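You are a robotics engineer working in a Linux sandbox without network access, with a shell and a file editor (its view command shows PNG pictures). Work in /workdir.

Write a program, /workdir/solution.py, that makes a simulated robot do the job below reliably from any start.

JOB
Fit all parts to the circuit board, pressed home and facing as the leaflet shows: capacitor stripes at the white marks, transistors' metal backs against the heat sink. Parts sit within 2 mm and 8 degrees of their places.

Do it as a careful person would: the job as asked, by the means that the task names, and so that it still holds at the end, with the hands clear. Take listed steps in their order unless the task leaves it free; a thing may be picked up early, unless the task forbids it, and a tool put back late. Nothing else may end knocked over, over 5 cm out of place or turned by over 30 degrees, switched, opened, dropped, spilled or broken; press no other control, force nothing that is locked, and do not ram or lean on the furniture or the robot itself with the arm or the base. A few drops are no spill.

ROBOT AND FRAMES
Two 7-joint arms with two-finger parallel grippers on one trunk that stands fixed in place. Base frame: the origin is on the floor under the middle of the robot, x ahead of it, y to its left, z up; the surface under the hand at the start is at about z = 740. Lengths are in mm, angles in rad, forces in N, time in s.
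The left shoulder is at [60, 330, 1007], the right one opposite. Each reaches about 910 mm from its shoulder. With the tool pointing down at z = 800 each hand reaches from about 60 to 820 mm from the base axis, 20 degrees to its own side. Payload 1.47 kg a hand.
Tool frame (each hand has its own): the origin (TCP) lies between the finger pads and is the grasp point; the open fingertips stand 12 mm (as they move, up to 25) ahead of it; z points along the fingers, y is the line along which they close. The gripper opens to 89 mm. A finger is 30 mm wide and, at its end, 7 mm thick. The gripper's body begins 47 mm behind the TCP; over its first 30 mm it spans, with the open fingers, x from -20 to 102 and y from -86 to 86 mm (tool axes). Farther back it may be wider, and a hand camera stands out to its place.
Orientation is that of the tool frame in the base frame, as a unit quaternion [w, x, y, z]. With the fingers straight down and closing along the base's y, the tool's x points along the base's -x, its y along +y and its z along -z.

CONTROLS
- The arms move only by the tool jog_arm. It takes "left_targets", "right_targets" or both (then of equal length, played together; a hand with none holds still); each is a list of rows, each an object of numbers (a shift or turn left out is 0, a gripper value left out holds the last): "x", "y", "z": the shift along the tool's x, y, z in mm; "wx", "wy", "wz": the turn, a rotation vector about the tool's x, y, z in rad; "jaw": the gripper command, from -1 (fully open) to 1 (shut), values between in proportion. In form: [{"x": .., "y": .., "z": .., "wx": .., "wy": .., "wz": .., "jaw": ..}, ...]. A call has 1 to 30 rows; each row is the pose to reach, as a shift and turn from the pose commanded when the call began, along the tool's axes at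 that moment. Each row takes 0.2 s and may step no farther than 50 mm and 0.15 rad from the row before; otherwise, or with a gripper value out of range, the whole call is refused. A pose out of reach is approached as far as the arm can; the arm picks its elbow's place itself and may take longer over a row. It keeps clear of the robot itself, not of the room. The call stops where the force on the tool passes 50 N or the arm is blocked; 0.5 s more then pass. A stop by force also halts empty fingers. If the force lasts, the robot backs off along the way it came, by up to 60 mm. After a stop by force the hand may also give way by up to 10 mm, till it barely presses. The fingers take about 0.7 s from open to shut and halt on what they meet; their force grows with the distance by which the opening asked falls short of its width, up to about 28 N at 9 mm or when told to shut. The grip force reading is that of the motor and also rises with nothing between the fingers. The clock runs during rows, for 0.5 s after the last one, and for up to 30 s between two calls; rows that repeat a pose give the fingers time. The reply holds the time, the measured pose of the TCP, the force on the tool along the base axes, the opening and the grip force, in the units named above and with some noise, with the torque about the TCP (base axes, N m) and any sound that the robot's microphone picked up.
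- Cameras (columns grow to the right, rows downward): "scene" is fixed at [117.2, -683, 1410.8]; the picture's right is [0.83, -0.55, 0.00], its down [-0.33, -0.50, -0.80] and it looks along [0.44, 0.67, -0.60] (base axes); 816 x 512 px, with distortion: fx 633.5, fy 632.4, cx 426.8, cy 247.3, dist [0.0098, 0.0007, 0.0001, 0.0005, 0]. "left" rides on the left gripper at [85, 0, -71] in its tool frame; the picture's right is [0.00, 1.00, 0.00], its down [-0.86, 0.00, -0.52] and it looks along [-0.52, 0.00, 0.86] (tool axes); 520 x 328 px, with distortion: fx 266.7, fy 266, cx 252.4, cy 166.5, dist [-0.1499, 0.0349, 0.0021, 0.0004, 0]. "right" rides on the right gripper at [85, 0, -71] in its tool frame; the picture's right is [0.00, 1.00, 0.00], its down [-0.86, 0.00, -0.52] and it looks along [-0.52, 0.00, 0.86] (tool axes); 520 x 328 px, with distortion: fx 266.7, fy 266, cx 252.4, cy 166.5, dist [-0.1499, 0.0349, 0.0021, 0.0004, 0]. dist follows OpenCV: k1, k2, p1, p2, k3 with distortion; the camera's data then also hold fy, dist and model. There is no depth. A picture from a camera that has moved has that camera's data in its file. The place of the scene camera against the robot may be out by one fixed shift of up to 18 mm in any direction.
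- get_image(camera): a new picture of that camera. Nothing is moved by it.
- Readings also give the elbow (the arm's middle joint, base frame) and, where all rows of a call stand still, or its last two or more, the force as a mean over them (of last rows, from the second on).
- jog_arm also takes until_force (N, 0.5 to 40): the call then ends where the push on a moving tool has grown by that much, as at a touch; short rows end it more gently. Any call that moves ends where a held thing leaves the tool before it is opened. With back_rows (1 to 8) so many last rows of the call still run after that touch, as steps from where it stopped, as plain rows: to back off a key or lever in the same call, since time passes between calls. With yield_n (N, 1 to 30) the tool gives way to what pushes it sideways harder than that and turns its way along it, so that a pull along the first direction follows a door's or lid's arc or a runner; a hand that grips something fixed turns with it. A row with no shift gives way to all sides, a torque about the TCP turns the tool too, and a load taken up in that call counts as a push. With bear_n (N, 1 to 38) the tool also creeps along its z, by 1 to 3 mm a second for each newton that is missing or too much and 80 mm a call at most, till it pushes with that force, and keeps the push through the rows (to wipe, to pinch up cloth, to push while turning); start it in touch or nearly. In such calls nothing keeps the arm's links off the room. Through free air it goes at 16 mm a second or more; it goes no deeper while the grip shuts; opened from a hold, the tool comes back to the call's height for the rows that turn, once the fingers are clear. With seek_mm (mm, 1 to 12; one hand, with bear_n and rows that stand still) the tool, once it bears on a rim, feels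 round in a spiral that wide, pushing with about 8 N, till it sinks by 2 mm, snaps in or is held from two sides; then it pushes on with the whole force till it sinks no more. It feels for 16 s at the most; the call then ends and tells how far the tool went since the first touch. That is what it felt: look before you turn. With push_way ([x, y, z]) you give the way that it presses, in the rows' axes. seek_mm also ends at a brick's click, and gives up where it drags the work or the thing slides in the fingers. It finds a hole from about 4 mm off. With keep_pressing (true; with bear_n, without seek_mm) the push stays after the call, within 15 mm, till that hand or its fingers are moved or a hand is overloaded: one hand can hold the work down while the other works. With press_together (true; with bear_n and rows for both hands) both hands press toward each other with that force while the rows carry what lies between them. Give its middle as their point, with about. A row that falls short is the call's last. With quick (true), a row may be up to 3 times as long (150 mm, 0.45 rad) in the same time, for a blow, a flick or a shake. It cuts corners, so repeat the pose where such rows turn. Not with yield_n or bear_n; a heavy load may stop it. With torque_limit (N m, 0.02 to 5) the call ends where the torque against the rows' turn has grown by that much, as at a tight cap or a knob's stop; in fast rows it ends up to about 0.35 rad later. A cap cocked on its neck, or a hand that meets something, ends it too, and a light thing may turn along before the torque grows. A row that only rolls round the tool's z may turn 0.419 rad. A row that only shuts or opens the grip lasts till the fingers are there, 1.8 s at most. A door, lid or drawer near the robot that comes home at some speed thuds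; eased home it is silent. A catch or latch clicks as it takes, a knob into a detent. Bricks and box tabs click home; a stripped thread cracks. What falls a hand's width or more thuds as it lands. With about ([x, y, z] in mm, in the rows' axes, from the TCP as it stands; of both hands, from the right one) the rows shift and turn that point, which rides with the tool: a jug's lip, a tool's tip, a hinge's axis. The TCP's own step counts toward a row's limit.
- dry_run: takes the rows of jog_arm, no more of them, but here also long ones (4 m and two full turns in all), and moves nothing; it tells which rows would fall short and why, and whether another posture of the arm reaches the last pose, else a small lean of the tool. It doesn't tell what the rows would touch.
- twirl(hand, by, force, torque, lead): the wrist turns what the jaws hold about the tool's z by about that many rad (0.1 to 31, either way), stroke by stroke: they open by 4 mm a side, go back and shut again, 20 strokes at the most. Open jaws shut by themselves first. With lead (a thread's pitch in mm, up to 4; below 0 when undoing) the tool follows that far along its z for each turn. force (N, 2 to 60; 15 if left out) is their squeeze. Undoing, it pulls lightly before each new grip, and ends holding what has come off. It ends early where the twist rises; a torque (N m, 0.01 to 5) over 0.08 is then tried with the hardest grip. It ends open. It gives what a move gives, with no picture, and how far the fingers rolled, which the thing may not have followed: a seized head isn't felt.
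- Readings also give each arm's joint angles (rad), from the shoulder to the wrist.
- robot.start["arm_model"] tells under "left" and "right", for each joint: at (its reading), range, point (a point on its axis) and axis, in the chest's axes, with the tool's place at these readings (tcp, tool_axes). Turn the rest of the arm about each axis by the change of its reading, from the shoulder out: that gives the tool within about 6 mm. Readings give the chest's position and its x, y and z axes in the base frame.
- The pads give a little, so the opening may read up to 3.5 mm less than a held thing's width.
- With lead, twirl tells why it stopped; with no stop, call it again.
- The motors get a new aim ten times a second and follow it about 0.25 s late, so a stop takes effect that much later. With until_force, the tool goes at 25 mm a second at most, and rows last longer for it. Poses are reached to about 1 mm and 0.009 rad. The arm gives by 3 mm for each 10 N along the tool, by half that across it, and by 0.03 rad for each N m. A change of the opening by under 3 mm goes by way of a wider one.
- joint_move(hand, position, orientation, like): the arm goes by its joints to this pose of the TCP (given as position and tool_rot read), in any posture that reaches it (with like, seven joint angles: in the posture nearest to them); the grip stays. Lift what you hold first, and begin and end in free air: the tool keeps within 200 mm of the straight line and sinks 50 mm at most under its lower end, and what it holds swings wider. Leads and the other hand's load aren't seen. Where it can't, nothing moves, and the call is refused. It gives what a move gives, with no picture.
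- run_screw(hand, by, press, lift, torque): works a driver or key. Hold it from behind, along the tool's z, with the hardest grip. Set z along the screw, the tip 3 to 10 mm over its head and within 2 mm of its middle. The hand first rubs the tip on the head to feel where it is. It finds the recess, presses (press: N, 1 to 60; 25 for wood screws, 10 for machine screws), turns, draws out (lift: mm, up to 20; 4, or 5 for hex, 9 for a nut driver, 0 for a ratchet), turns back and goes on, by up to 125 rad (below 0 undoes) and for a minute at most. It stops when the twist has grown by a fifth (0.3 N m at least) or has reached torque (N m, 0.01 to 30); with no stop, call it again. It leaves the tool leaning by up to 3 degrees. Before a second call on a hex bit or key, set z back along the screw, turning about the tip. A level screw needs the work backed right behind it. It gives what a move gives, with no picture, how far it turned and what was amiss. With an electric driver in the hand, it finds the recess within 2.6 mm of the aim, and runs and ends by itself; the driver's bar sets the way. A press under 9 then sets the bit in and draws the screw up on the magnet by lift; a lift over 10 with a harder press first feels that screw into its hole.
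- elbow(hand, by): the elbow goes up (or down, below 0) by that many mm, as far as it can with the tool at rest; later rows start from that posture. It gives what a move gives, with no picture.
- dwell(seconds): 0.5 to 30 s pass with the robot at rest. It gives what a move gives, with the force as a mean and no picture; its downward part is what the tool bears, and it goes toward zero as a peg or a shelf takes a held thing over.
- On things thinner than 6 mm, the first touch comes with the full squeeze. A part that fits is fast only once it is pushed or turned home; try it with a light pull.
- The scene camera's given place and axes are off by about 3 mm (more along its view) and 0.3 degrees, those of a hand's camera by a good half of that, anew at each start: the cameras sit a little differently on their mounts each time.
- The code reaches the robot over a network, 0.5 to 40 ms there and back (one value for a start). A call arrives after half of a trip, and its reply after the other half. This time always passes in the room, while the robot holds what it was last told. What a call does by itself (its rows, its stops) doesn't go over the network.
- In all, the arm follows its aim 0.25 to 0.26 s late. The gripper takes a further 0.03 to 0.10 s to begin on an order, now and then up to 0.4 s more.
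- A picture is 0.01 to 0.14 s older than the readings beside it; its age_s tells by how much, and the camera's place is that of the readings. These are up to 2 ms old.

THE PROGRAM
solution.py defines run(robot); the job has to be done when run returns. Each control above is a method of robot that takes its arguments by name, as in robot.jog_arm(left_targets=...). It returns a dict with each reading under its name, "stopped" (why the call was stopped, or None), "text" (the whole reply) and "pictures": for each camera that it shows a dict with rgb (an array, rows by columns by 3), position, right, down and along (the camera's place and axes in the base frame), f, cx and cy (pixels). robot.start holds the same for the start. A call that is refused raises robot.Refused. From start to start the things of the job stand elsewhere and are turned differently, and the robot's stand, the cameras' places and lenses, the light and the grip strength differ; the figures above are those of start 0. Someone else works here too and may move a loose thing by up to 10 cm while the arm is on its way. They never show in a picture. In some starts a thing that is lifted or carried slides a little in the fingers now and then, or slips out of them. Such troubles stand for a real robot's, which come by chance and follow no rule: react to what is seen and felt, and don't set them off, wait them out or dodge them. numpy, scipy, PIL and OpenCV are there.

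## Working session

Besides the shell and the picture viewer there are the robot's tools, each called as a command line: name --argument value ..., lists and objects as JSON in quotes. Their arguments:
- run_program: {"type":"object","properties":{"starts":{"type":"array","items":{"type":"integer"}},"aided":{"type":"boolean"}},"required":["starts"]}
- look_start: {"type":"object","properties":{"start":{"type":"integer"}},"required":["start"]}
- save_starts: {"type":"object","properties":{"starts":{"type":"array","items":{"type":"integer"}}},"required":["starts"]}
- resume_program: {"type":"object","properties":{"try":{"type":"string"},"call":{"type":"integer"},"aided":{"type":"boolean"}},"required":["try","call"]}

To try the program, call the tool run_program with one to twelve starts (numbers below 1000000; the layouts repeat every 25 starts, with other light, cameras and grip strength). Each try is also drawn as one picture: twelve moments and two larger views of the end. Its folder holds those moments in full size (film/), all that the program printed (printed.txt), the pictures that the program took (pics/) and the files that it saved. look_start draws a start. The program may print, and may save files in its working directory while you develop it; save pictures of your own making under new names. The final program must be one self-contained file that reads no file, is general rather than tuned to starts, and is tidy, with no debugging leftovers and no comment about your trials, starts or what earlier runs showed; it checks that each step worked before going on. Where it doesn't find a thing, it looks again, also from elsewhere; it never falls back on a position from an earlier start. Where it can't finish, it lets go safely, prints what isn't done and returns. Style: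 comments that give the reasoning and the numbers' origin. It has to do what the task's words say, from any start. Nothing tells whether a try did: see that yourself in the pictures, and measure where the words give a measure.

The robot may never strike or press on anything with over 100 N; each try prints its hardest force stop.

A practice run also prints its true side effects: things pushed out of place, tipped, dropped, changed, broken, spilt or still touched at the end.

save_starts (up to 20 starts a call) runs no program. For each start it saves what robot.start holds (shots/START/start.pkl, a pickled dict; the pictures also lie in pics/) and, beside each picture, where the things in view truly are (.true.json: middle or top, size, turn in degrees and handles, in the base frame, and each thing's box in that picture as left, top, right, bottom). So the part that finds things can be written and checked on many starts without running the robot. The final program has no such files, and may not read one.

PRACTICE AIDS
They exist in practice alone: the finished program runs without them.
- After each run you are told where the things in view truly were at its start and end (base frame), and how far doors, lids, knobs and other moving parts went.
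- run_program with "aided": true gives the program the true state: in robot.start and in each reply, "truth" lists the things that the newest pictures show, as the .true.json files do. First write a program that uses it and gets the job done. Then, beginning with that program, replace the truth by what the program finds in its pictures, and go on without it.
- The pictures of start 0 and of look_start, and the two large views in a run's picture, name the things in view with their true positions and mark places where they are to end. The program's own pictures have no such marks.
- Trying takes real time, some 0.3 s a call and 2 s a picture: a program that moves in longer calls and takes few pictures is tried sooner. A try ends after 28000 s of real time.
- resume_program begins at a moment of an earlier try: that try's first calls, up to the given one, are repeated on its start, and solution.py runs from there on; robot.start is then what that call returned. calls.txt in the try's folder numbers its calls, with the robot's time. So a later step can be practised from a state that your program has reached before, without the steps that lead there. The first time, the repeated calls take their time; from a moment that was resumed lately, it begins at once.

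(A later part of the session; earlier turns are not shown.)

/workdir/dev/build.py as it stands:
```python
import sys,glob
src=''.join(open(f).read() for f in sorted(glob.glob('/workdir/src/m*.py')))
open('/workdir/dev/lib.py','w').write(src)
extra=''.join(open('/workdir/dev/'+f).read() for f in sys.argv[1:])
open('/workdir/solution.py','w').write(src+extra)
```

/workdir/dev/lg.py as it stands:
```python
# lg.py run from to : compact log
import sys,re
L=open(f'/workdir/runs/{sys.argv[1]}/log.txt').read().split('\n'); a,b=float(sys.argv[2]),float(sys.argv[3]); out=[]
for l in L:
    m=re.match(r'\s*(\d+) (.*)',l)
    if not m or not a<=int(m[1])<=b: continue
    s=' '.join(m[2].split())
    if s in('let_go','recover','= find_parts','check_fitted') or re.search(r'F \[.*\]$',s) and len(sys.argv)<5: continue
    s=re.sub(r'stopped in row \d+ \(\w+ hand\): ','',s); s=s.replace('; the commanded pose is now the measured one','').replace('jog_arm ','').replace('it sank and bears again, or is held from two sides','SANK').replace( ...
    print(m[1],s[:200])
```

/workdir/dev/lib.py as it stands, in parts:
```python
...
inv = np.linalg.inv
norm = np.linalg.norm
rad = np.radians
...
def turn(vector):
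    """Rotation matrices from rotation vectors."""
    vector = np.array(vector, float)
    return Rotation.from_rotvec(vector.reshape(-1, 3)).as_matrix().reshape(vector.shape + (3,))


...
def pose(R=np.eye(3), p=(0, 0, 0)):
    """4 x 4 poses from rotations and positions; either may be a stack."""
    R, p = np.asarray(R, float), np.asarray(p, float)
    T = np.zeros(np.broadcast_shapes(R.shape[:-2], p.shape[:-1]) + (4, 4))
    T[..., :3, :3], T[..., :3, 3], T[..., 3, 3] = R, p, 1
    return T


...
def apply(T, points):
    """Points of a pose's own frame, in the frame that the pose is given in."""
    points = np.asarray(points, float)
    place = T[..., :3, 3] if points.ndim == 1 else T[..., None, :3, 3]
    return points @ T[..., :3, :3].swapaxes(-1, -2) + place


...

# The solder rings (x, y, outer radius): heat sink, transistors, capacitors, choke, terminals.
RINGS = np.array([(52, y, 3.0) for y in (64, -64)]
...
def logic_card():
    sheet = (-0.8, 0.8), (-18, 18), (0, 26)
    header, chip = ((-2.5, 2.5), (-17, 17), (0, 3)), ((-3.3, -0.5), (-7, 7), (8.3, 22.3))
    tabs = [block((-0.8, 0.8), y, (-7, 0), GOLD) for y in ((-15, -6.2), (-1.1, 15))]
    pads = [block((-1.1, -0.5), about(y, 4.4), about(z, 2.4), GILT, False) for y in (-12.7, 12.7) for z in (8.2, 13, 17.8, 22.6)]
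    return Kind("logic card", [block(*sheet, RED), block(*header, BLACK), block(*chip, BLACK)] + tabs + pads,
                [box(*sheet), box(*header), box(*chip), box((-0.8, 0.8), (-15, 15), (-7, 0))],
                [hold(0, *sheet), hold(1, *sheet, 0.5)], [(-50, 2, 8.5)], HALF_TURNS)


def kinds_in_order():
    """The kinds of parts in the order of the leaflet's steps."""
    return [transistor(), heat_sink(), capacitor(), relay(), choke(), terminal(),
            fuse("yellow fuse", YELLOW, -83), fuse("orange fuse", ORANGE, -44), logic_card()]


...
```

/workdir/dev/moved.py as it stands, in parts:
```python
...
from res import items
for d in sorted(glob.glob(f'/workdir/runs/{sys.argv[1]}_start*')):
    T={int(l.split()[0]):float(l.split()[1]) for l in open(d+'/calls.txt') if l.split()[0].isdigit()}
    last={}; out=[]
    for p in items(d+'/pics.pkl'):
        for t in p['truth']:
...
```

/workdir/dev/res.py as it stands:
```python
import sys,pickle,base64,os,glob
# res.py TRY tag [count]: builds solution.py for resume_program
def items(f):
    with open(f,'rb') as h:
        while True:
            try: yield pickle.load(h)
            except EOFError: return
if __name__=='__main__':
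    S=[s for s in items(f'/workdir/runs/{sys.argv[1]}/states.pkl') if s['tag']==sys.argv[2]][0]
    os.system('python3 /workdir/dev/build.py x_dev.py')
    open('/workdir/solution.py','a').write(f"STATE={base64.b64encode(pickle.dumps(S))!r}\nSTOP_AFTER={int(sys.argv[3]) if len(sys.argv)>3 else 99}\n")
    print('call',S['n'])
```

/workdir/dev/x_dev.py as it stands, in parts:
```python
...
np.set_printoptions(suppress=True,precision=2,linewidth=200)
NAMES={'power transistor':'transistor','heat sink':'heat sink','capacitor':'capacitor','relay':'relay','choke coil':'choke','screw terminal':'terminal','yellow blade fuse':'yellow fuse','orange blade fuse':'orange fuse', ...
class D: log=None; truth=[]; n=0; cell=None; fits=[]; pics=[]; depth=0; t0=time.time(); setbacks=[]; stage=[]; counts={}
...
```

```bash
cd /workdir; grep -A70 'close_on width' runs/019_start11/log.txt | cut -c1-170 | tr -s ' ' | head -60
```

```text
 30 = close_on width 24.4 of 25.0 off [-1. -0.4 -1.4]
 30 held d [0. 0. 0.] F [1.6, 3.9, 3.1] M [-0.02, 0.82, 0.04] w 24.4 TRUE [ 54. -215. 6.] yaw-78.0 tilt0 fix[[-1.0, 0.0, -4.0, -90.0, 0]]
 32 relaxed d [ 0.1 -1. 2.2] F [-3.4, 3.1, 2.9] M [0.96, -0.86, 0.1] w 24.4 TRUE [ 53. -215. 6.] yaw-78.0 tilt0 fix[[-1.0, -1.0, -4.0, -90.0, 0]]
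 34 up2 d [ 0.1 -1. 4.2] F [2.1, 0.4, -4.1] M [-0.17, 0.01, 0.03] w 24.4 TRUE [ 53. -215. 6.] yaw-78.0 tilt0 fix[[-1.0, -1.0, -4.0, -90.0, 0]]
 35 up4 d [-0.4 -0.4 6. ] F [-6.3, -1.9, -1.2] M [-0.03, 0.27, 0.04] w 24.4 TRUE [ 53. -215. 6.] yaw-78.0 tilt0 fix[[-1.0, -1.0, -4.0, -90.0, 0]]
 36 up6 d [-0.6 -0.9 8.3] F [0.3, 0.9, -3.5] M [-0.14, 0.23, -0.08] w 24.4 TRUE [ 53. -215. 6.] yaw-78.0 tilt0 fix[[-1.0, -1.0, -4.0, -90.0, 0]]
 37 up8 d [-0.3 -0.7 10. ] F [5.7, 3.5, -8.7] M [0.24, -0.48, 0.05] w 24.4 TRUE [ 53. -215. 6.] yaw-78.0 tilt0 fix[[-1.0, -1.0, -4.0, -90.0, 0]]
 38 up10 d [-0.4 -0.7 12.6] F [-2.3, 0.6, -1.7] M [-0.08, 0.28, -0.09] w 24.4 TRUE [ 53. -215. 6.] yaw-78.0 tilt0 fix[[-1.0, -1.0, -4.0, -90.0, 0]]
 40 up12 d [ 0.2 -0.7 14. ] F [0.1, 0.1, -4.8] M [-0.12, 0.2, 0.03] w 23.9 TRUE [ 53. -215. 6.] yaw-78.0 tilt0 fix[[-1.0, -1.0, -4.0, -90.0, 0]]
 48 regripped d [-2.5 0.3 2.2] F [-0.4, 0.1, 1.6] M [0.15, -0.26, 0.05] w 24.3 TRUE [ 53. -215. 6.] yaw-78.0 tilt0 fix[[-2.0, -1.0, -4.0, -90.0, 0]]
 49 up3 d [-2.9 0.8 4.2] F [2.1, 1.5, -9.8] M [0.15, -0.12, -0.14] w 24.3 TRUE [ 53. -216. 6.] yaw-78.0 tilt1 fix[[-2.0, -1.0, -4.0, -90.0, 0]]
 51 wz0.15 d [-2. 1. 4.6] F [-5.5, 0.3, -0.7] M [0.14, 0.11, -0.04] w 24.6 TRUE [ 53. -216. 6.] yaw-78.0 tilt0 fix[[-1.0, -1.0, -4.0, -90.0, 0]]
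 52 wz0.15 d [-1.6 0.8 5.6] F [3.3, 3.7, -4.5] M [0.07, -0.02, -0.11] w 24.6 TRUE [ 53. -216. 6.] yaw-78.0 tilt0 fix[[-2.0, -1.0, -4.0, -90.0, 0]]
 53 wz0.15 d [-1.1 0.9 6.1] F [-6.3, -0.8, 3.7] M [0.26, -0.59, 0.05] w 24.4 TRUE [ 52. -216. 6.] yaw-78.0 tilt0 fix[[-2.0, -2.0, -4.0, -90.0, 0]]
 55 wz0.15 d [-0.8 0.9 5.5] F [-0.8, 2.1, 5.5] M [0.1, 0.88, -0.02] w 25.0 TRUE [ 52. -216. 6.] yaw-78.0 tilt0 fix[[-2.0, -2.0, -4.0, -90.0, 0]]
 58 wz-0.8999999999999999 d [-4.3 -0.3 3.5] F [-4.5, -2.6, -2.1] M [-0.11, 0.17, 0.1] w 25.0 TRUE [ 52. -216. 6.] yaw-78.0 tilt0 fix[[-2.0, -2.0, -4.0, -90.0, 
 60 wz-0.3 d [-3. -1.7 4.6] F [-6.9, -5.4, 3.9] M [-0.02, 0.46, -0.06] w 25.0 TRUE [ 53. -216. 6.] yaw-78.0 tilt0 fix[[-1.0, -2.0, -4.0, -90.0, 0]]
 68 regripped d [-2.4 0.5 2.4] F [-1.3, 0.8, 0.7] M [-0.23, 0.28, 0.01] w 24.5 TRUE [ 53. -216. 6.] yaw-78.0 tilt0 fix[[-1.0, -2.0, -4.0, -90.0, 0]]
 69 wx0.08 d [-2.8 -0.8 2.3] F [4.6, 2.4, -1.9] M [-0.17, 0.56, -0.13] w 25.4 TRUE [ 53. -216. 6.] yaw-78.0 tilt2 fix[[-1.0, -2.0, -4.0, -90.0, 0]]
 70 wx0.16 d [-4. -2.9 2.9] F [4.5, 2.7, -1.9] M [-0.22, 0.59, -0.14] w 25.9 TRUE [ 53. -217. 7.] yaw-78.0 tilt5 fix[[-1.0, -2.0, -4.0, -90.0, 0]]
 72 wx0.24 d [-6. -5. 3.2] F [4.6, 1.7, -1.3] M [-0.2, 0.62, -0.13] w 25.8 TRUE [ 52. -218. 7.] yaw-77.0 tilt9 fix[[-1.0, -2.0, -4.0, -90.0, 0]]
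 73 wx0.32 d [-7.8 -6.8 3.6] F [4.1, 2.2, -1.7] M [-0.06, 0.56, -0.15] w 25.8 TRUE [ 51. -219. 8.] yaw-77.0 tilt13 fix[[-1.0, -2.0, -4.0, -90.0, 0]]
 74 wx0.40 d [-10.2 -10.4 4.7] F [2.7, -0.1, -0.4] M [-0.03, 0.15, -0.12] w 25.0 TRUE [ 50. -221. 9.] yaw-76.0 tilt21 fix[[-1.0, -2.0, -4.0, -90.0, 0]]
 82 regripped d [ 1.2 -2.3 3. ] F [-0.7, -0.2, 0.0] M [0.0, 0.03, 0.02] w 25.1 TRUE [ 57. -219. 12.] yaw-91.0 tilt14 fix[[-1.0, -2.0, -4.0, -90.0, 0]]
 83 wx-0.08 d [ 3.1 -0. 3.4] F [-0.4, -0.5, 0.3] M [0.0, 0.0, 0.03] w 25.1 TRUE [ 58. -218. 13.] yaw-91.0 tilt15 fix[[-1.0, -2.0, -4.0, -90.0, 0]]
 84 wx-0.16 d [5.3 1.4 4.2] F [0.4, -0.9, -0.8] M [-0.01, -0.02, 0.02] w 25.1 TRUE [ 60. -217. 14.] yaw-91.0 tilt17 fix[[-1.0, -2.0, -4.0, -90.0, 0]]
 85 wx-0.24 d [6.8 4.7 5.4] F [-0.5, -0.2, -0.5] M [-0.04, 0.0, 0.02] w 25.1 TRUE [ 60. -215. 15.] yaw-91.0 tilt19 fix[[-1.0, -2.0, -4.0, -90.0, 0]]
 86 wx-0.32 d [8.7 6.8 5.1] F [-1.3, -0.1, 0.1] M [0.0, 0.01, 0.01] w 25.1 TRUE [ 62. -213. 15.] yaw-91.0 tilt23 fix[[-1.0, -2.0, -4.0, -90.0, 0]]
 88 wx-0.40 d [11.2 8.7 6.1] F [0.8, -0.6, 0.1] M [0.03, 0.0, 0.03] w 25.1 TRUE [ 63. -212. 16.] yaw-91.0 tilt27 fix[[-1.0, -2.0, -4.0, -90.0, 0]]
 95 regripped d [ 0.5 0.4 -0.3] F [0.3, -0.3, -0.5] M [0.05, 0.0, 0.0] w 24.5 TRUE [ 61. -221. 11.] yaw-88.0 tilt36 fix[[-1.0, -2.0, -4.0, -90.0, 0]]
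 96 wy0.08 d [-0.7 2.4 1.3] F [-0.7, -0.6, -0.3] M [0.0, -0.02, -0.02] w 24.5 TRUE [ 61. -219. 14.] yaw-86.0 tilt31 fix[[-1.0, -2.0, -4.0, -90.0, 0]]
 98 wy0.16 d [-2.2 4.3 1.8] F [0.5, -0.4, 0.5] M [0.0, 0.03, 0.01] w 24.5 TRUE [ 59. -218. 15.] yaw-85.0 tilt27 fix[[-1.0, -2.0, -4.0, -90.0, 0]]
 99 wy0.24 d [-4.2 5.3 2.2] F [-0.6, 0.7, 0.2] M [0.02, -0.02, -0.04] w 24.5 TRUE [ 58. -217. 17.] yaw-84.0 tilt22 fix[[-1.0, -2.0, -4.0, -90.0, 0]]
 100 wy0.32 d [-6.3 7.2 2.4] F [0.0, -0.2, 0.3] M [0.0, 0.02, 0.01] w 24.5 TRUE [ 56. -216. 18.] yaw-83.0 tilt17 fix[[-1.0, -2.0, -4.0, -90.0, 0]]
 101 wy0.40 d [-8.3 9.2 1.8] F [0.2, -0.5, -0.8] M [-0.02, -0.01, -0.01] w 24.5 TRUE [ 55. -215. 19.] yaw-82.0 tilt13 fix[[-1.0, -2.0, -4.0, -90.0, 0]]
 109 regripped d [ 0.2 -0.7 0.6] F [-0.3, -0.5, 0.4] M [-0.01, 0.0, 0.03] w 15.8 TRUE [ 70. -236. 6.] yaw50.0 tilt90 fix[[-1.0, -2.0, -4.0, -90.0, 0]]
 110 wy-0.08 d [ 2.6 -2.2 2.5] F [0.9, 0.1, 2.2] M [-0.03, -0.08, 0.02] w 15.7 TRUE [ 72. -237. 6.] yaw56.0 tilt93 fix[[-1.0, -2.0, -4.0, -90.0, 0]]
 112 wy-0.16 d [ 3.9 -3.4 4.1] F [-0.1, 1.7, 2.9] M [-0.04, -0.16, 0.06] w 15.7 TRUE [ 72. -237. 7.] yaw61.0 tilt94 fix[[-1.0, -2.0, -4.0, -90.0, 0]]
 113 #109 jog_arm DROP [array([ 58., -218., 3.])] [89.1, 1.6] None
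 113 ended it slipped out of the fingers
Traceback (most recent call last):
 File "solution.py", line 2312, in run
 try: _run(robot)
 ~~~~^^^^^^^
 File "solution.py", line 2178, in run
 todo = [(kind, home, reason) for kind, home, _ in todo if (reason := fill(cell, kind, home))]
 ~~~~^^^^^^^^^^^^^^^^^^
 File "solution.py", line 2331, in fill
 r=f(cell,kind,home); D.setbacks.append(f'[{kind.name}: {r}]'); return None
 File "solution.py", line 2210, in w
 try: r=f(*a,**k)
 ~^^^^^^^^
 File "solution.py", line 2155, in fill
 fit_part(plan, part)
 ~~~~~~~~^^^^^^^^^^^^
 File "solution.py", line 2092, in fit_part
 pick_up(arm, part, grasp)
 ~~~~~~~^^^^^^^^^^^^^^^^^^
 File "solution.py", line 2210, in w
 try: r=f(*a,**k)
```

```bash
cd /workdir; grep lift8 runs/018_start11/log.txt | awk '{print $4}' | tr '\n' ' '; cat > dev/fin.py <<'E'
# fin.py TRY : the last true pose of each part that is near its home, against that home
import sys,glob,numpy as np
sys.path.insert(0,'/workdir/dev')
from res import items
from lib import *
NAMES={'power transistor':'transistor','heat sink':'heat sink','capacitor':'capacitor','relay':'relay','choke coil':'choke','screw terminal':'terminal','yellow blade fuse':'yellow fuse','orange blade fuse':'orange fuse','logic card':'logic card'}
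K={k.name:k for k in kinds_in_order()}
for d in sorted(glob.glob(f'/workdir/runs/{sys.argv[1]}_start*'),key=lambda s:int(s.split('start')[1])):
    last={}; F=None
    for p in items(d+'/pics.pkl'):
        fx=[t for t in p['truth'] if 'fixt' in t['name']]
        if not fx: continue
        F=pose(turn(rad(fx[0]['yaw']+90)*Z),np.array(fx[0]['centre'])+[0,0,4])
        for t in p['truth']:
            if t['name'] not in NAMES: continue
            k=K[NAMES[t['name']]]; c=(k.corners.max(0)+k.corners.min(0))/2
            for i,h in enumerate(k.homes):
                e=apply(inv(F),t['centre'])-apply(h,c)
                if norm(e)<9: last[k.name,i]=(e,(t['yaw']-fx[0]['yaw']+180)%360-180,t['tilt'])
    s=''
    for k in K.values():
        for i in range(len(k.homes)):
            if (k.name,i) not in last: s+=f' {k.name[:2]}{i+1}:--'; continue
            e,y,t=last[k.name,i]
            if len(k.ways)>1: y=(y+90)%180-90
            s+=f" {k.name[:2]}{i+1}:{norm(e):.1f}/{np.hypot(y,t):.0f}"+(f"!{e.round(1)}y{y:.0f}" if norm(e)>2 or np.hypot(y,t)>5 else '')
    print(d.split('start')[1],None if F is None else F[:2,3],s.replace('. ',' '))
E
export OMP_NUM_THREADS=1 OPENBLAS_NUM_THREADS=1; python3 dev/fin.py 017;  python3 dev/fin.py 018 | sed 's/ [a-z][a-z][0-9]:--//g'
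```

```text
1.3 1.4 1.3 1.2 1.1 0.7 0.9 0.7 1.0 2.2 1.2 0.1 0 [545. -39.]  tr1:0.6/1 tr2:0.6/0 tr3:0.6/1 tr4:0.6/0 he1:0.2/0 ca1:1.1/2 ca2:1.0/2 ca3:0.2/1 re1:0.0/1 ch1:0.1/1 te1:0.5/0 te2:0.5/0 ye1:0.5/1 or1:0.5/2 lo1:0.4/2
1 [632. -92.]  tr1:0.5/3 tr2:0.7/0 tr3:0.7/0 tr4:0.9/0 he1:-- ca1:1.0/4 ca2:1.0/4 ca3:0.2/0 re1:0.4/0 ch1:0.7/0 te1:1.1/0 te2:1.1/2 ye1:0.7/1 or1:-- lo1:8.2/90![ 1.3  4.1 -7 ]y-8
2 [595.  61.]  tr1:0.6/1 tr2:0.6/0 tr3:0.6/0 tr4:0.6/0 he1:0.2/0 ca1:1.0/2 ca2:0.2/1 ca3:1.1/1 re1:1.0/2 ch1:0.1/0 te1:1.2/0 te2:0.5/0 ye1:0.5/0 or1:0.5/1 lo1:1.1/3
3 [566. -49.]  tr1:0.6/0 tr2:0.3/0 tr3:0.4/1 tr4:0.5/1 he1:0.2/0 ca1:0.6/0 ca2:1.1/3 ca3:0.2/0 re1:-- ch1:-- te1:-- te2:-- ye1:-- or1:-- lo1:--
4 [545.  11.]  tr1:0.6/0 tr2:0.6/0 tr3:0.6/0 tr4:0.6/0 he1:0.2/0 ca1:0.2/0 ca2:0.2/1 ca3:0.2/3 re1:2.0/0 ch1:0.1/2 te1:0.5/0 te2:0.5/0 ye1:0.5/0 or1:0.5/0 lo1:1.1/3
5 [541. -37.]  tr1:0.5/0 tr2:0.4/0 tr3:0.4/0 tr4:0.6/0 he1:0.8/0 ca1:0.3/0 ca2:0.4/0 ca3:0.9/2 re1:-- ch1:-- te1:-- te2:-- ye1:-- or1:-- lo1:--
6 [445. -38.]  tr1:1.2/1 tr2:1.1/0 tr3:1.1/2 tr4:0.4/2 he1:1.0/0 ca1:1.1/1 ca2:0.2/0 ca3:0.2/2 re1:2.2/2![-1  0  2.]y0 ch1:0.1/0 te1:0.5/0 te2:0.5/0 ye1:1.1/0 or1:1.1/0 lo1:1.1/3
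7 [ 542. -112.]  tr1:0.4/2 tr2:1.1/2 tr3:2.1/2![-0.3  0.4  2 ]y0 tr4:4.0/3![0  0.6 4 ]y0 he1:1.4/2 ca1:4.6/14![ 0.5 -4.5  0.9]y0 ca2:1.3/1 ca3:1.1/2 re1:-- ch1:-- te1:-- te2:-- ye1:-- or1:-- lo1:--
9 [458. -77.]  tr1:5.2/8![ 1.1  0.6 -5 ]y0 tr2:3.4/5![ 1.4 -0.7 -3 ]y-1 tr3:1.7/5![ 1.1 -0.9 -1 ]y-1 tr4:1.4/5 he1:4.0/8![ 2.8 -0.2 -2.8]y0 ca1:3.8/6![ 1.9  0.7 -3.1]y0 ca2:2.5/7![ 1.7  1.4 -1.1]y0 ca3:3.5/6![ 1.7 -1   2.9]y-1 re1:-- ch1:-- te1:-- te2:-- ye1:-- or1:-- lo1:--
10 [445. -39.]  tr1:0.6/0 tr2:0.6/0 tr3:0.6/0 tr4:0.6/0 he1:0.2/0 ca1:0.2/0 ca2:0.2/1 ca3:0.2/0 re1:1.0/1 ch1:0.1/0 te1:0.5/0 te2:0.5/1 ye1:1.1/0 or1:1.1/1 lo1:0.4/2
11 [350.  33.]  tr1:0.6/0 tr2:0.3/0 tr3:0.1/0 tr4:0.4/0 he1:0.8/0 ca1:-- ca2:-- ca3:-- re1:-- ch1:-- te1:-- te2:-- ye1:-- or1:-- lo1:--
12 [595.  11.]  tr1:1.2/2 tr2:0.6/0 tr3:0.6/1 tr4:0.6/2 he1:1.2/0 ca1:1.3/2 ca2:0.2/1 ca3:1.0/2 re1:1.0/2 ch1:1.0/2 te1:0.5/0 te2:0.5/1 ye1:0.5/0 or1:0.5/0 lo1:0.4/1
2 [594.  61.]  re1:1.4/3 ye1:1.1/0 or1:1.1/1 lo1:1.1/2
3 [595. -39.]  re1:0.0/1 ye1:0.5/1 or1:0.5/1 lo1:0.4/2
5 [545. -39.]  re1:1.0/3 ye1:1.1/2 or1:1.8/6![0  1  1.5]y0 lo1:1.1/2
6 [445. -39.]  re1:1.7/3 ye1:0.5/1 or1:0.5/0 lo1:0.4/1
7 [545.  61.]  re1:1.0/0 ye1:1.5/1 or1:1.5/1 lo1:1.2/2
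10 [445. -39.]  re1:0.0/1 ye1:0.5/0 or1:0.5/0 lo1:1.1/3
11 [473.  -1.] 
```

```bash
cd /workdir; python3 dev/lg.py 017_start1 150 190 | cut -c1-200; echo ...; python3 dev/lg.py 017_start1 480 800 | cut -c1-180 | head -50; cat dev/t_plan.py | head -40
```

```text
153 close_on width 5.3 of 5.0 off [-0.8 -0.6 1.4]
156 inspect right
170 fit_in_hand q0.43 c0.28[1.7 -0.6 0 -0.3] o0.22 lead0 d[0.4 -0.3 -5.5] 1.8deg w4.8 y[1 -0 -0]
170 SETBACK it can't be made out in the fingers
170 inspect right
183 fit_in_hand q0.58 c0.45[1.2 0.4 0.4 -0.3] o0.24 lead36 d[1.2 -0.5 -4.3] 6.3deg w4.8 y[1 -0 -0]
183 SETBACK it can't be made out in the fingers
183 inspect right
...
482 locate transistor q1.64 c1.09[0.9 0.4 1.7] o0.58 lead136 d[-0.5 -0.4 -0 ] 1.2deg ERR[-1 -0.5 -0 ] yaw1 tilt0(1)
482 there q1.50 c1.15[1 0.4 1.8] o0.52 lead0 d[-0.2 -0.2 0.1] 1.9deg
482 fill ######## transistor4 cpu 135 real 1094 call 274
482 look_at transistor [-91 309 17] z[0 -0 1]
499 locate transistor q1.29 c0.70[0.5 0.9 0.7] o0.45 lead334 d[10.9 -14.7 -21.1] 89.1deg ERR[-0.3 -0.6 1.1] yaw1 tilt-1(90)
499 pick_up left w16.0 cost6.5 z[-1 0 -0] y[0 1 0] tip[-0.9 0 -5 ] lean2
506 st True q1.32 c0.83[0.8] o0.46 lead0
511 close_on width 15.8 of 16.0 off [0.8 0.8 -0.4]
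514 inspect left
530 fit_in_hand q2.05 c0.92[1 0.7 0.5 1 ] o0.72 lead82 d[-0.4 1.5 1.2] 179.9deg w16.1 y[-0 -1 -0]
530 inspect ERR[2.4 -0.3 -0.8] yaw-179 tilt-1(113)
530 hand_over from left w5.0 cost3.6 z[0 -0 -1] y[-1 -0 0] tip[0 -0 15.5] at [43 205 86]
548 close_on width 5.2 of 5.0 off [-0.9 1 -1.7]
556 inspect right
571 fit_in_hand q0.53 c0.07[0.6 0.3 -0.4 -0.3] o0.30 lead44 d[2.7 -0.1 -14.1] 2.7deg w5.0 y[-1 0 0.01]
571 SETBACK it can't be made out in the fingers
571 inspect right
586 fit_in_hand q1.27 c0.40[0.9 -0.2 -0.1 -0.1] o0.49 lead6 d[1.3 0.7 -0.7] 175.7deg w5.0 y[-1 -0 0.01]
586 inspect ERR[1.6 -17.6 18.8] yaw1 tilt101(43)
586 lay_down
596 #335 right F [-0.7, 0.0, 0.7] w 5.3 [-71.3 -306.1 43.9] FORCE
600 look_at transistor [-72 -306 30] z[-0 -0 -1]
609 locate transistor q1.67 c1.55[1.6 1.5 1.4] o0.59 lead419 d[21.3 -0 -34.8] 89.6deg ERR[0.1 -0.1 -0 ] yaw-0 tilt1(90)
609 SETBACK no hand can get at it
609 look_at transistor [-50 -306 -5] z[0.95 0.31 -0.01]
624 locate transistor q1.68 c1.62[1.7 1.2 1.7] o0.59 lead396 d[0.2 0.2 1.1] 10.0deg ERR[0.3 -0 0.8] yaw0 tilt-2(90)
624 pick_up right w16.0 cost10.5 z[1 0 0] y[-0 -1 0] tip[0.2 0 -5 ] lean3
629 st True q1.78 c1.57[1.6] o0.62 lead0
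634 close_on width 15.7 of 16.0 off [-0.1 0.6 -0.4]
638 inspect right
654 fit_in_hand q1.55 c1.10[1.5 0.1 0.8 0.6] o0.54 lead230 d[-2.8 0.9 -1 ] 0.4deg w15.8 y[-0.01 -1 -0 ]
654 inspect ERR[-0.6 0.3 1 ] yaw2 tilt-1(123)
654 hand_over from right w5.0 cost6.1 z[0 -0.5 -0.9] y[1 0 0] tip[0 -8 27.4] at [-14 -262 88]
671 close_on width 5.6 of 5.0 off [0.2 0.3 -1 ]
679 inspect left
695 fit_in_hand q1.30 c1.09[1 1.5 0.2 1.6] o0.45 lead199 d[-2 0.2 0.4] 0.5deg w5.1 y[1 -0 -0]
695 inspect ERR[1 -1.6 0.5] yaw-0 tilt-1(74)
695 hand_over from left w5.0 cost8.8 z[0 0.9 -0.5] y[-1 -0 -0] tip[0 -2.2 -0.6] at [-4 -203 85]
709 close_on width 5.6 of 5.0 off [-1.6 1 0.2]
716 inspect right
735 fit_in_hand q0.77 c0.47[1.4 -0.1 0.3 0.1] o0.30 lead11 d[4.8 0.6 -3.4] 22.4deg w5.1 y[-1 -0 0.01]
735 inspect ERR[-1.2 -3.5 -1.8] yaw-5 tilt-15(27)
735 lay_down
757 search transistor 4 pictures 0.9
757 found transistor [-77 -268 1] q1.3 ERR[0.5 -0.9 -0.2] yaw-136 tilt-2(90)
757 look_at transistor [-77 -268 1] z[-0.62 0.78 0.03]
794 locate choke q1.64 c2.15[2.1 1.9 2.2] o0.57 lead383 d[-0.9 -0.1 -0.5] 3.5deg ERR[0.5 0.5 0.6] yaw-1 tilt-2(62)
794 locate transistor q1.28 c1.34[1 0.9 1.8] o0.45 lead328 d[-0.2 0.1 0.3] 3.4deg ERR[0.4 -0.6 0.4] yaw-179 tilt1(90)
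794 pick_up right w5.0 cost5.4 z[0 0.5 -0.9] y[-1 -0 -0] tip[0 -8.5 10.4] lean61
from ds import *
import multiprocessing as mp
gt=pickle.load(open('gt.pkl','rb'))
class R: pass
def mkcell(d,st):
    r=R(); r.start=pickle.load(open(glob.glob('/workdir/shots/*/start.pkl')[0],'rb')); cell=Cell(r)
    for a in cell.arms: a.set_frames(d['arms'][a.side].base,np.eye(4))
    cell.bench=np.r_[BENCH,ROOM]; cell.leaflet=placed(d['leaflet'],LEAFLET); return cell
def desc(g):
    a=g.pose[:3,2]; return f"w{g.width:.0f} a{(a*10).round().astype(int)}".replace('  ',' ')
def one(f):
    d=load(f); st=f.split('start')[1].split('/')[0]; cell=mkcell(d,st); out=f'{st}: '; t0=time.time()
    cell.parts=[Part(KINDS[NAMES[t['name']]],gt[f,n]) for n,(t,ps) in enumerate(d['close']) if ps]
    for kind in KINDS.values():
        for home in kind.homes:
            ps=[p for p in cell.parts if p.kind is kind and p.home is None]
            if ps:
                part=ps[0]; plan=Plan(cell,kind,home)
                out+=f'{kind.name[:4]} '
                try: arm,g=plan.best_pick(part)
                except Setback: out+='NOPICK'
                else:
                    held=grasp_list([g]); out+=f'{held.cost[0]:.0f}{arm.side[0]}'+('' if any(abs(g.width-h[1])<.01 and abs(h[0]@g.pose[:3,1])>.9999 for h in kind.holds) else '*'); cell.parts.remove(part)
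                    for step in range(4):
                        if np.isfinite(plan.fitting_costs(arm,with_costs(held,0)).min()): break
                        h=plan.handover(arm,held)
                        if h is None: out+='>NONE'; break
                        arm=arm.other; held=np.array([h[0]],GRASP).view(np.recarray); out+='>'+arm.side[0]
                    cell.parts.append(part)
                out+=', '
            else: part=Part(kind,home); cell.parts.append(part)
            part.pose=part.home=home
    return out+' %.0fs'%(time.time()-t0)
if __name__=='__main__':
    for k in KINDS.values(): t0=time.time(); print(k.name,len(square_grasps(k)),round(time.time()-t0,1),end='; ')
    print()
    if len(sys.argv)>1:
        import cProfile,pstats; cProfile.run('print(one(FILES[0]))','/tmp/prof'); pstats.Stats('/tmp/prof').sort_stats('cumtime').print_stats(16); sys.exit()
    with mp.Pool(2) as P:
        for o in P.imap(one,FILES,1): print(o)
```

```bash
cd /workdir; export OMP_NUM_THREADS=1 OPENBLAS_NUM_THREADS=1; python3 dev/rp.py 017_start1 170,183,571,586 2>&1 | tail -12; cat dev/rp.py | head -40
```

```text
# replays the fits of a run: Run('012_start18').fits, .views(f), .sheet([...])
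from ds import *
from res import items
from PIL import Image
import lib
class Run:
    def __init__(s,name):
        s.name=name; s.dir='/workdir/runs/'+name; s.P={p['n']:p for p in items(s.dir+'/pics.pkl')}; s.fits=list(items(s.dir+'/fits.pkl')); s.c={}
        s.last={p['side']:p for p in s.P.values()}
        files=sorted(glob.glob(s.dir+'/pics/*.png'),key=lambda f:int(f.split('/')[-1].split('_')[0])); s.files={int(f.split('/')[-1].split('_')[0]):f for f in files}
        s.files=dict(zip(sorted(s.P),[s.files[n] for n in sorted(s.files) if n>0]))
    def pic(s,n):
        if n not in s.c:
            x=s.P[n]; a=A(); l=s.last[x['side']]; a.side=x['side']; a.base,a.mount,a.balance=l['base'],l['mount'],l['balance']
            p=Picture.__new__(Picture); p.arm=a; p.shot=x['shot']; p.rgb=np.array(Image.open(s.files[n]).convert('RGB')); p.hands=x['hands']; p.tool=x['tool']; p.n=n
            axes=Rotation.from_matrix(np.c_[p.shot["right"],p.shot["down"],p.shot["along"]]); p.reported=pose(axes.as_matrix(),p.shot['position']); s.c[n]=p
        return s.c[n]
    def views(s,f): return [View(s.pic(n),*a,**k) for n,a,k in f['views']]
    def rows(s,fs,n=200,T=None,raw=False):
        out=[]
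        for f in fs:
            V=s.views(f); k=KINDS[f['kind']]; P=f['pose'] if T is None else T
            if 'inspect' in f['stage']: V=refine(k,P,V,(2,2))[1]
            ims=[overlay(k,P,v,n,e) for e in ((False,True) if raw else (True,)) for v in V]
            ims+=[np.zeros((n,n,3),np.uint8)]*((8 if raw else 4)-len(ims)); r=np.hstack(ims).copy()
            cv2.putText(r,f"{s.name[4:]} {f['now']} {f['t']:.0f} {f['text'][:11]}",(2,12),0,0.42,(255,255,255),1); out.append(r)
        return out
def save(rows,cols=1,f='/tmp/o.png'):
    rows=list(rows)+[np.zeros_like(rows[0])]*(-len(rows)%cols)
    Image.fromarray(np.vstack([np.hstack(rows[i:i+cols]) for i in range(0,len(rows),cols)])).save(f)
if __name__=='__main__':
    # rp.py run t1,t2,.. [size] [raw]
    r=Run(sys.argv[1]); ts=[float(t) for t in sys.argv[2].split(',')]
    save(r.rows([f for f in r.fits if any(abs(f['t']-t)<1.5 for t in ts) and f['now'].startswith(f['kind'])],int(sys.argv[3]) if len(sys.argv)>3 else 260,raw=len(sys.argv)>4))
```

View /tmp/o.png

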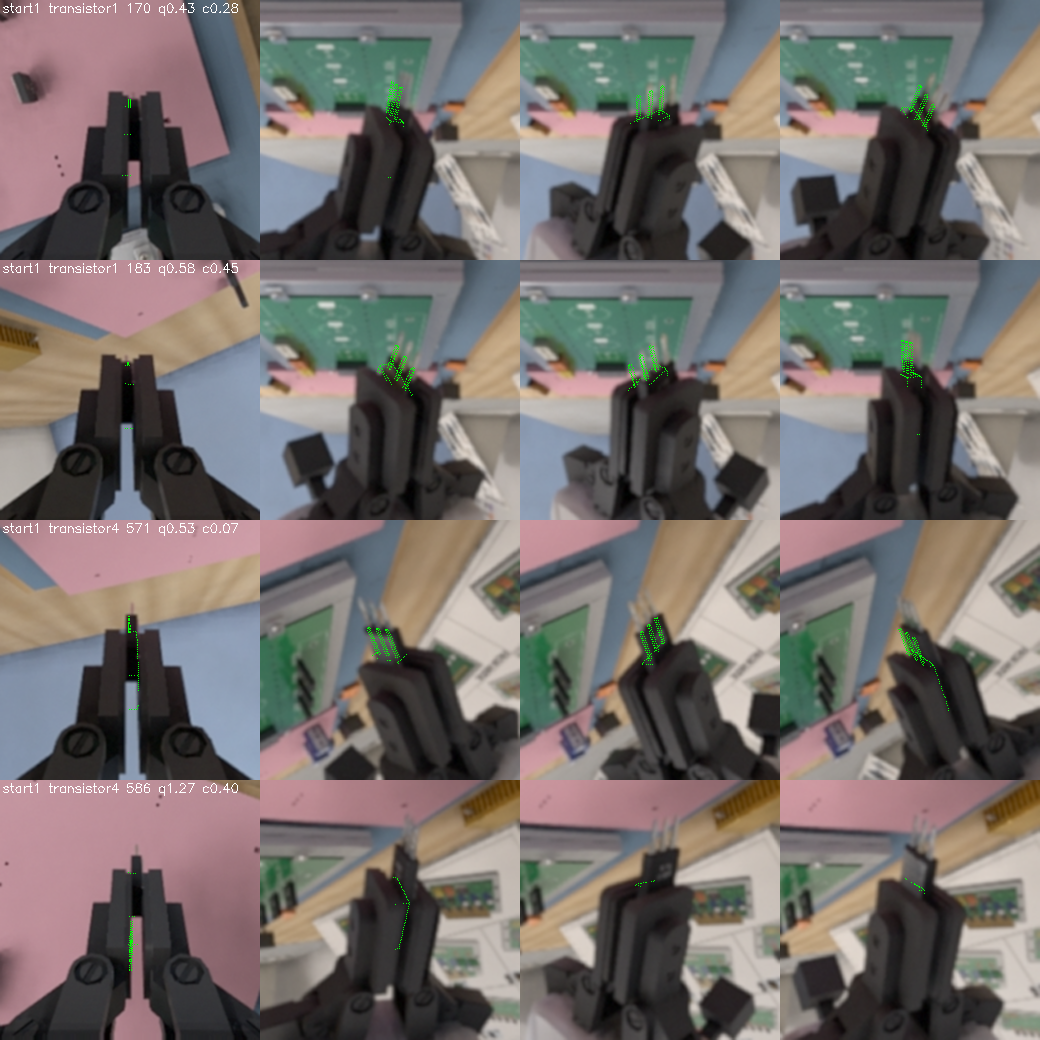

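```bash
cd /workdir; sed -n 1,290p src/m4*.py
```

```text
# ---------------------------------------------------------------- fitting models to pictures

# How each material looks, fitted to pictures of parts in known poses; all in hundredths.
# First how often it shows fine bright detail. Then its colours in light, in shade and where
# it mirrors the bench, each as: share, the three colour features, the spread in brightness
# and the spread in the other two.
COLOURS = {
    UNKNOWN: (30, "60 480 3 -3 50 10, 40 440 0 -10 80 70"),
    FINGER: (10, "100 370 2 0 35 8"),
    WOOD: (4, "86 465 19 -30 25 5, 12 404 20 -29 41 6, 2 375 29 -43 32 7"),
    MAT: (4, "95 462 -20 13 24 4, 4 384 -19 13 27 6, 1 421 9 6 55 12"),
    FOAM: (4, "93 493 35 5 23 4, 6 410 35 5 27 6, 1 406 5 10 38 9"),
    PCB: (16, "47 425 -76 -47 20 8, 31 438 -52 -38 24 8, 22 482 -22 -21 33 10"),
    STEEL: (4, "88 499 0 -2 34 5, 7 456 -12 8 27 6, 5 425 -31 -21 44 16"),
    BLACK: (19, "61 386 3 -3 46 8, 16 402 30 3 56 6, 10 362 21 -17 48 21, 8 376 -38 -33 48 15, 5 390 -17 12 46 5"),
    METAL: (40, "42 458 36 2 24 4, 28 471 -3 -9 42 9, 15 429 -31 -29 40 9, 10 406 -59 -43 29 10, 5 478 20 0 24 6"),
    WHITE: (29, "76 503 1 1 29 6, 17 439 4 -7 32 19, 7 452 -6 21 31 9"),
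    BLUE: (17, "35 417 -23 54 22 9, 30 408 -1 37 38 13, 23 444 6 12 43 16, 12 359 -65 36 37 28"),
    GREEN: (21, "46 441 -69 -50 29 8, 33 435 -46 -36 47 10, 11 436 -23 -21 47 14, 10 368 -73 -50 27 14"),
    RED: (11, "37 409 94 11 36 6, 27 410 77 7 35 7, 20 420 55 1 51 9, 16 459 31 -3 47 11"),
    YELLOW: (21, "40 472 15 -113 26 9, 25 463 15 -77 39 10, 22 472 9 -30 54 14, 13 423 17 -150 42 13"),
    ORANGE: (16, "44 454 57 -63 21 8, 24 445 46 -38 39 9, 21 423 61 -91 35 11, 11 467 23 -11 50 12"),
    COPPER: (61, "56 435 31 -67 31 15, 35 375 48 -67 37 21, 9 413 18 -17 43 17"),
    GOLD: (9, "58 461 25 -84 23 5, 15 457 21 -67 34 7, 14 441 34 -48 28 19, 9 393 19 -98 26 24, 4 527 7 -46 19 11"),
    FINS: (76, "37 444 23 -63 33 8, 24 392 33 -90 32 12, 22 350 42 -127 26 16, 17 441 24 -39 49 17"),
    PRINT: (89, "94 452 1 -3 44 4, 6 403 4 -6 45 14"),
    PIN: (51, "53 470 2 -4 49 7, 28 467 12 -12 28 11, 13 435 -1 -17 33 24, 6 397 -12 -8 41 32"),
    GILT: (77, "55 448 28 -21 27 7, 26 408 59 -11 28 13, 18 394 21 -10 35 11"),
}
DETAIL = np.float32([COLOURS[stuff][0] / 100 for stuff in sorted(COLOURS)])
COLOUR_LOW, COLOUR_STEP, COLOUR_BINS = np.array([2.3, -1.6, -2.4]), np.array([0.15, 0.05, 0.05]), (23, 68, 76)


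def colour_tables():
    """For each material, how likely each bin of colour features is."""
    f = COLOUR_LOW + COLOUR_STEP * (np.indices(COLOUR_BINS).reshape(3, -1).T + 0.5)
    tables = np.zeros((len(COLOURS), len(f)), np.float32)
    for stuff, (_, rows) in COLOURS.items():
        for share, *mean, shade, hue in np.array([row.split() for row in rows.split(",")], float) / 100:
            tables[stuff] += share / (shade * hue ** 2) * np.exp(-(((f - mean) / (shade, hue, hue)) ** 2).sum(1) / 2)
    return tables


LIKELIHOOD = colour_tables()


class View:
    """A picture round one place, as an ideal camera aimed at it would see it.

    boxes are the known things, which hide a part or are its background. Poses are reckoned
    in frame; for a part in the fingers that is the holder's tool frame.
    """

    def __init__(self, picture, centre, radius, boxes, frame=np.eye(4), zoom=1.25, other_arm=False):
        eye = picture.eye
        place, distance = eye[:3, 3], norm(centre - eye[:3, 3])
        camera = pose(facing(centre - place, eye[:3, 0]), place)
        self.camera = inv(frame) @ camera
        self.drift = frame[:3, :3].T * other_arm  # how an error between the arms' frames would move it
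        self.focal = zoom * picture.shot["f"]
        self.half = int(self.focal * min(1.0, radius / distance))
        steps = np.arange(-self.half, self.half + 1) / self.focal
        rays = unit(level_grid(Z, steps, steps))
        slant, rays = np.float32(rays[..., 2]), np.float32(rays @ camera[:3, :3].T)
        rgb, inside = picture.sample(place + rays)
        self.rgb = cv2.GaussianBlur(np.float32(rgb), (0, 0), 0.6)
        self.features = colour_features(rgb) - picture.arm.balance
        bins = ((self.features - COLOUR_LOW) / COLOUR_STEP).astype(int)
        self.bins = np.ravel_multi_index(bins.reshape(-1, 3).T, COLOUR_BINS, mode="clip")
        # Bright detail under 4.5 mm wide: print, fins and pins. Steps between plain areas don't count.
        size = 2 * int(2.25 * self.focal / distance + 0.5) + 1
        fine = cv2.morphologyEx(cv2.GaussianBlur(np.float32(self.features[..., 0]), (0, 0), 0.6),
                                cv2.MORPH_TOPHAT, np.ones((size, size), np.uint8))
        self.detail = np.clip(cv2.dilate(fine, np.ones((3, 3), np.uint8)).ravel() / 0.2 - 0.5, 0, 1)
        # One ray serves four pixels, to save time.
        reach, stuff = (a.reshape(self.half + 1, -1).repeat(2, 0).repeat(2, 1)[1:, 1:]
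                        for a in cast(place, rays[::2, ::2].reshape(-1, 3), [*picture.hands, *boxes]))
        self.depth, self.stuff = reach * slant * inside, stuff.ravel()
        self.nearest = cv2.erode(self.depth, np.ones((5, 5), np.uint8))
        # The sides and feet of the bench's steps lie in deep shade, so black means nothing there.
        points = (place + rays * reach[..., None]).reshape(-1, 3)
        crevice = support(points, RIMS) > points[:, 2] + 1
        self.background = (0.75 * self.likelihood(self.stuff) + crevice * self.likelihood(BLACK) + 0.002
                           + 0.25 * self.likelihood(np.c_[[UNKNOWN, WOOD, MAT, FOAM]]).mean(0))
        self.cache = {}

    def likelihood(self, stuff):
        return LIKELIHOOD[stuff, self.bins] * (1 - DETAIL[stuff] + (2 * DETAIL[stuff] - 1) * self.detail)

    def evidence(self, kind):
        """Per material and pixel, the log odds of the part against the background (about -3 to 3)."""
        if kind not in self.cache:
            own = self.likelihood(np.c_[kind.materials])
            self.cache = {kind: np.float32(np.log(own / (self.background + 0.05 * own.sum(0)) + 0.04))}
        return self.cache[kind]

    def project(self, points, T):
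        """Columns, rows and depths of a part's points, for a pose or a stack of poses."""
        M = np.float32(inv(self.camera) @ T)
        c = M[..., :3, :3] @ np.float32(points.T) + M[..., :3, 3:]
        scale = self.focal / np.maximum(c[..., 2, :], 1)
        return c[..., 0, :] * scale + self.half, c[..., 1, :] * scale + self.half, c[..., 2, :]

    def pixel(self, u, v):
        size = 2 * self.half + 1
        return np.clip(v + 0.5, 0, size - 1).astype(np.int32) * size + np.clip(u + 0.5, 0, size - 1).astype(np.int32)

    def eye_from(self, T):
        """The camera's place in the part's frame."""
        return ((self.camera[:3, 3] - T[..., :3, 3])[..., None, :] @ T[..., :3, :3])[..., 0, :]


def quick_scores(kind, T, views):
    """For a stack of poses, the colour evidence summed over the area that the part would cover."""
    total = np.zeros(len(T))
    for view, k in itertools.product(views, range(0, len(T), 400)):
        some = T[k:k + 400]
        u, v, depth = view.project(kind.points[kind.few], some)
        at = view.pixel(u, v)
        odds = view.evidence(kind).ravel()[at + kind.layers[kind.few] * view.depth.size]
        areas = kind.few_areas[((view.eye_from(some) - kind.middle) @ AROUND.T).argmax(1)]
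        total[k:k + 400] += (odds * areas * (depth < view.depth.ravel()[at] + 3)).sum(1)
    return total / len(views)


def jiggle(kind, T, by_mm, by_rad):
    """The poses, each shifted and turned about the part's middle at random."""
    middle = apply(T, kind.middle)
    spin = RANDOM.normal(0, by_rad, middle.shape)
    spin[:, [0, 2]] *= min(1, 25 / kind.radius)  # a long part's ends would swing far
    R = T[:, :3, :3] @ turn(spin)
    return pose(R, middle + RANDOM.normal(0, by_mm, middle.shape) - R @ kind.middle)


def climb(kind, T, score, schedule):
    """Improves each pose by random steps; schedule rows are (poses kept, step in mm, step in rad)."""
    value = score(T)
    for keep, by_mm, by_rad in schedule:
        order = np.argsort(-value)[:keep]
        T, value = T[order], value[order]
        trial = jiggle(kind, np.repeat(T, 16, 0), by_mm, by_rad).reshape(len(T), 16, 4, 4)
        values = score(trial.reshape(-1, 4, 4)).reshape(len(T), 16)
        better = np.flatnonzero(values.max(1) > value)
        T[better], value[better] = trial[better, values[better].argmax(1)], values[better].max(1)
    return T[np.argsort(-value)]


def difference(kind, A, B):
    """How far the part's corners lie apart at most between two poses that look different."""
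    return min(norm(apply(A, kind.corners) - apply(B @ W, kind.corners), axis=1).max() for W in kind.ways)


def visible_edges(kind, T, view):
    """The rows of kind.edges that show in a view: outlines, and creases of over 20 degrees."""
    eye = view.eye_from(T)
    e = kind.edges
    to = eye - e[:, :3]
    a, b = (to * e[:, 6:9]).sum(1) > 0, (to * e[:, 9:12]).sum(1) > 0
    e = e[(a != b) | (a & b & ((e[:, 6:9] * e[:, 9:12]).sum(1) < 0.94))]
    u, v, depth = view.project(e[:, :3], T)
    e = e[depth < view.nearest.ravel()[view.pixel(u, v)] + 2.5]
    return e[~kind.hidden(e[:, :3], eye)]


def match_edges(edges, T, view, reach):
    """Looks across each edge for a step in colour within reach pixels.

    Returns the points, the way across, how far that way the step lies (mm), how clear it
    is (0 to 1) and the size of a pixel there.
    """
    points = apply(T, edges[:, :3])
    across = unit(np.cross(edges[:, 3:6] @ T[:3, :3].T, points - view.camera[:3, 3]))
    flat = (across @ view.camera[:3, :3])[:, :2]
    n = unit(flat)
    d, line = np.arange(-reach - 1.5, reach + 1.51, 0.5), 0
    for along in (-0.68, 0.68, 0):  # on the heat sink these lie a third of a fin apart, which evens the fins out
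        u, v, depth = view.project(edges[:, :3] + along * edges[:, 3:6] * edges[:, 12:], T)
        line += cv2.remap(view.rgb, np.float32(u[:, None] + d * n[:, :1]), np.float32(v[:, None] + d * n[:, 1:]),
                          cv2.INTER_LINEAR, borderMode=cv2.BORDER_REPLICATE) / 3
    step = norm(line[:, 4:] - line[:, :-4], axis=2)
    contrast = (step / (norm(line[:, 4:] + line[:, :-4], axis=2) / 2 + 60))[:, 1:-1]
    before, here, after = step[:, :-2], step[:, 1:-1], step[:, 2:]
    offset = d[3:-3] + 0.25 * (after - before) / np.maximum(2 * here - before - after, 1e-6)
    clear = contrast ** 2 / (contrast ** 2 + 0.1 ** 2) * (here >= before) * (here > after)
    k = np.arange(len(edges)), (clear * np.exp(-(d[3:-3] / reach) ** 2)).argmax(1)
    size = depth / view.focal * norm(flat, axis=1)
    return points, across, np.clip(offset[k], -reach - 1, reach + 1) * size, clear[k], size


def refine(kind, T, views, reaches=(4, 3, 3, 2, 2, 2), prior=None):
    """Moves a pose till the model's edges lie on the pictures' edges.

    The unknowns are a shift, a turn about the middle, and an offset between the arms' frames,
    which is seen where the holder has turned between pictures. prior(T) may add weighted
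    errors that should be 0. Returns the pose and the views, moved by that offset.
    """
    views, drift = [copy.copy(v) for v in views], np.zeros(3)
    for k, reach in enumerate(reaches):
        if k % 3 == 0:
            edges = [visible_edges(kind, T, v) for v in views]
        middle = apply(T, kind.middle)

        def moved(x):
            return shift(middle + x[:3]) @ pose(turn(x[3:6])) @ shift(-middle) @ T

        H = np.diag([0.3] * 3 + [30.0] * 3 + [1.0] * 3)  # damping; the arms' frames agree to about 1 mm
        g = np.r_[np.zeros(6), -drift]
        for view, e in zip(views, edges):
            if len(e):
                points, across, miss, clear, size = match_edges(e, T, view, reach)
                J = np.c_[across, np.cross(points - middle, across), -across @ view.drift]
                w = 1.5 * e[:, 12] * clear / (1 + (miss / (0.4 * reach * size)) ** 2)
                H += J.T @ (J * w[:, None])
                g += J.T @ (w * miss)
        if prior:
            r = prior(T)
            J = np.array([(prior(moved(1e-4 * e)) - r) / 1e-4 for e in np.eye(9)]).T
            H, g = H + J.T @ J, g - J.T @ r
        x = np.linalg.solve(H, g)
        T, drift = moved(x), drift + x[6:]
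        for view in views:
            view.camera = shift(view.drift @ x[6:]) @ view.camera
    return T, views


class Fit:
    """A pose and how well the pictures bear it out.

    colour: the mean log odds over the area in sight. outline: the share of edges that are found.
    quality: over 1 for a part that is there. Black is common in shade, so it is never strong evidence.
    """

    def __init__(self, kind, T, views):
        self.pose, self.views = T, views
        odds, area, found, length = np.zeros((4, len(views)))
        for i, view in enumerate(views):
            eye = view.eye_from(T)
            w = kind.areas * (unit(eye - kind.points) * kind.normals).sum(1)
            u, v, depth = view.project(kind.points, T)
            at = view.pixel(u, v)
            k = np.flatnonzero((w > 0) & (depth < view.depth.ravel()[at] + 1.5))
            k = k[~kind.hidden(kind.points[k], eye)]
            odds[i], area[i] = view.evidence(kind)[kind.layers[k], at[k]] @ w[k], w[k].sum()
            e = visible_edges(kind, T, view)
            if len(e):
                _, _, miss, clear, size = match_edges(e, T, view, 2)
                found[i], length[i] = e[:, 12] @ (clear * np.exp(-(miss / size / 1.3) ** 2)), e[:, 12].sum()
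        self.colours = odds / (area + 20)
        self.colour, self.outline = odds.sum() / (area.sum() + 20), found.sum() / (length.sum() + 10)
        self.quality = self.outline / 0.35 - 0.6 * max(0, (0.6 if kind.stuff == BLACK else 1.3) - self.colour)
        self.score = (odds.sum() + 4 * (found.sum() - 0.3 * length.sum())) / len(views)


SURE = 80.0  # a pose that leads its lookalikes by this score is beyond doubt


def best_fit(kind, T, views, doubt, prior=None):
    """The best pose near one of these, or one of its lookalikes; it also tells its lead over the others.

    doubt(T) tells how unlikely poses are of themselves, as a share of the part's area.
    """
    fits = []

    def score(S):
        return quick_scores(kind, S, views) - kind.areas.sum() * doubt(S)

    def judge(S, views):
        fit = Fit(kind, S, views)
        fit.score -= kind.areas.sum() * doubt(S[None])[0]
        return fit

    def consider(poses, count):
        starts = []
        for S in poses:
            if len(starts) < count and all(difference(kind, S, other) > 3 for other in starts + [f.pose for f in fits]):
                starts.append(S)
        fits.extend(judge(*refine(kind, S, views, prior=prior)) for S in starts)
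        return max(fits, key=lambda f: f.score)

    best = consider(climb(kind, T, score, [(60, 3, 0.2), (40, 2.5, 0.15), (30, 2, 0.12), (20, 1.5, 0.1),
                                           (16, 1, 0.07), (12, 1, 0.06), (8, 0.7, 0.04)]), 4)
    best = consider(climb(kind, best.pose @ kind.lookalikes, score, [(24, 1, 0.05), (12, 0.7, 0.04)]), 3)
    # Turned about where it is, the body scores the same, so that pins and marks alone decide.
    alike = best.pose @ kind.lookalikes
    fits += [judge(S, best.views) for S in alike[np.argsort(-score(alike))[:5]]]
    fits.append(judge(*refine(kind, max(fits, key=lambda f: f.score).pose, views, prior=prior)))
    best = max(fits, key=lambda f: f.score)
    best.lead = min([best.score - f.score for f in fits if difference(kind, f.pose, best.pose) > 8] + [np.inf])
```

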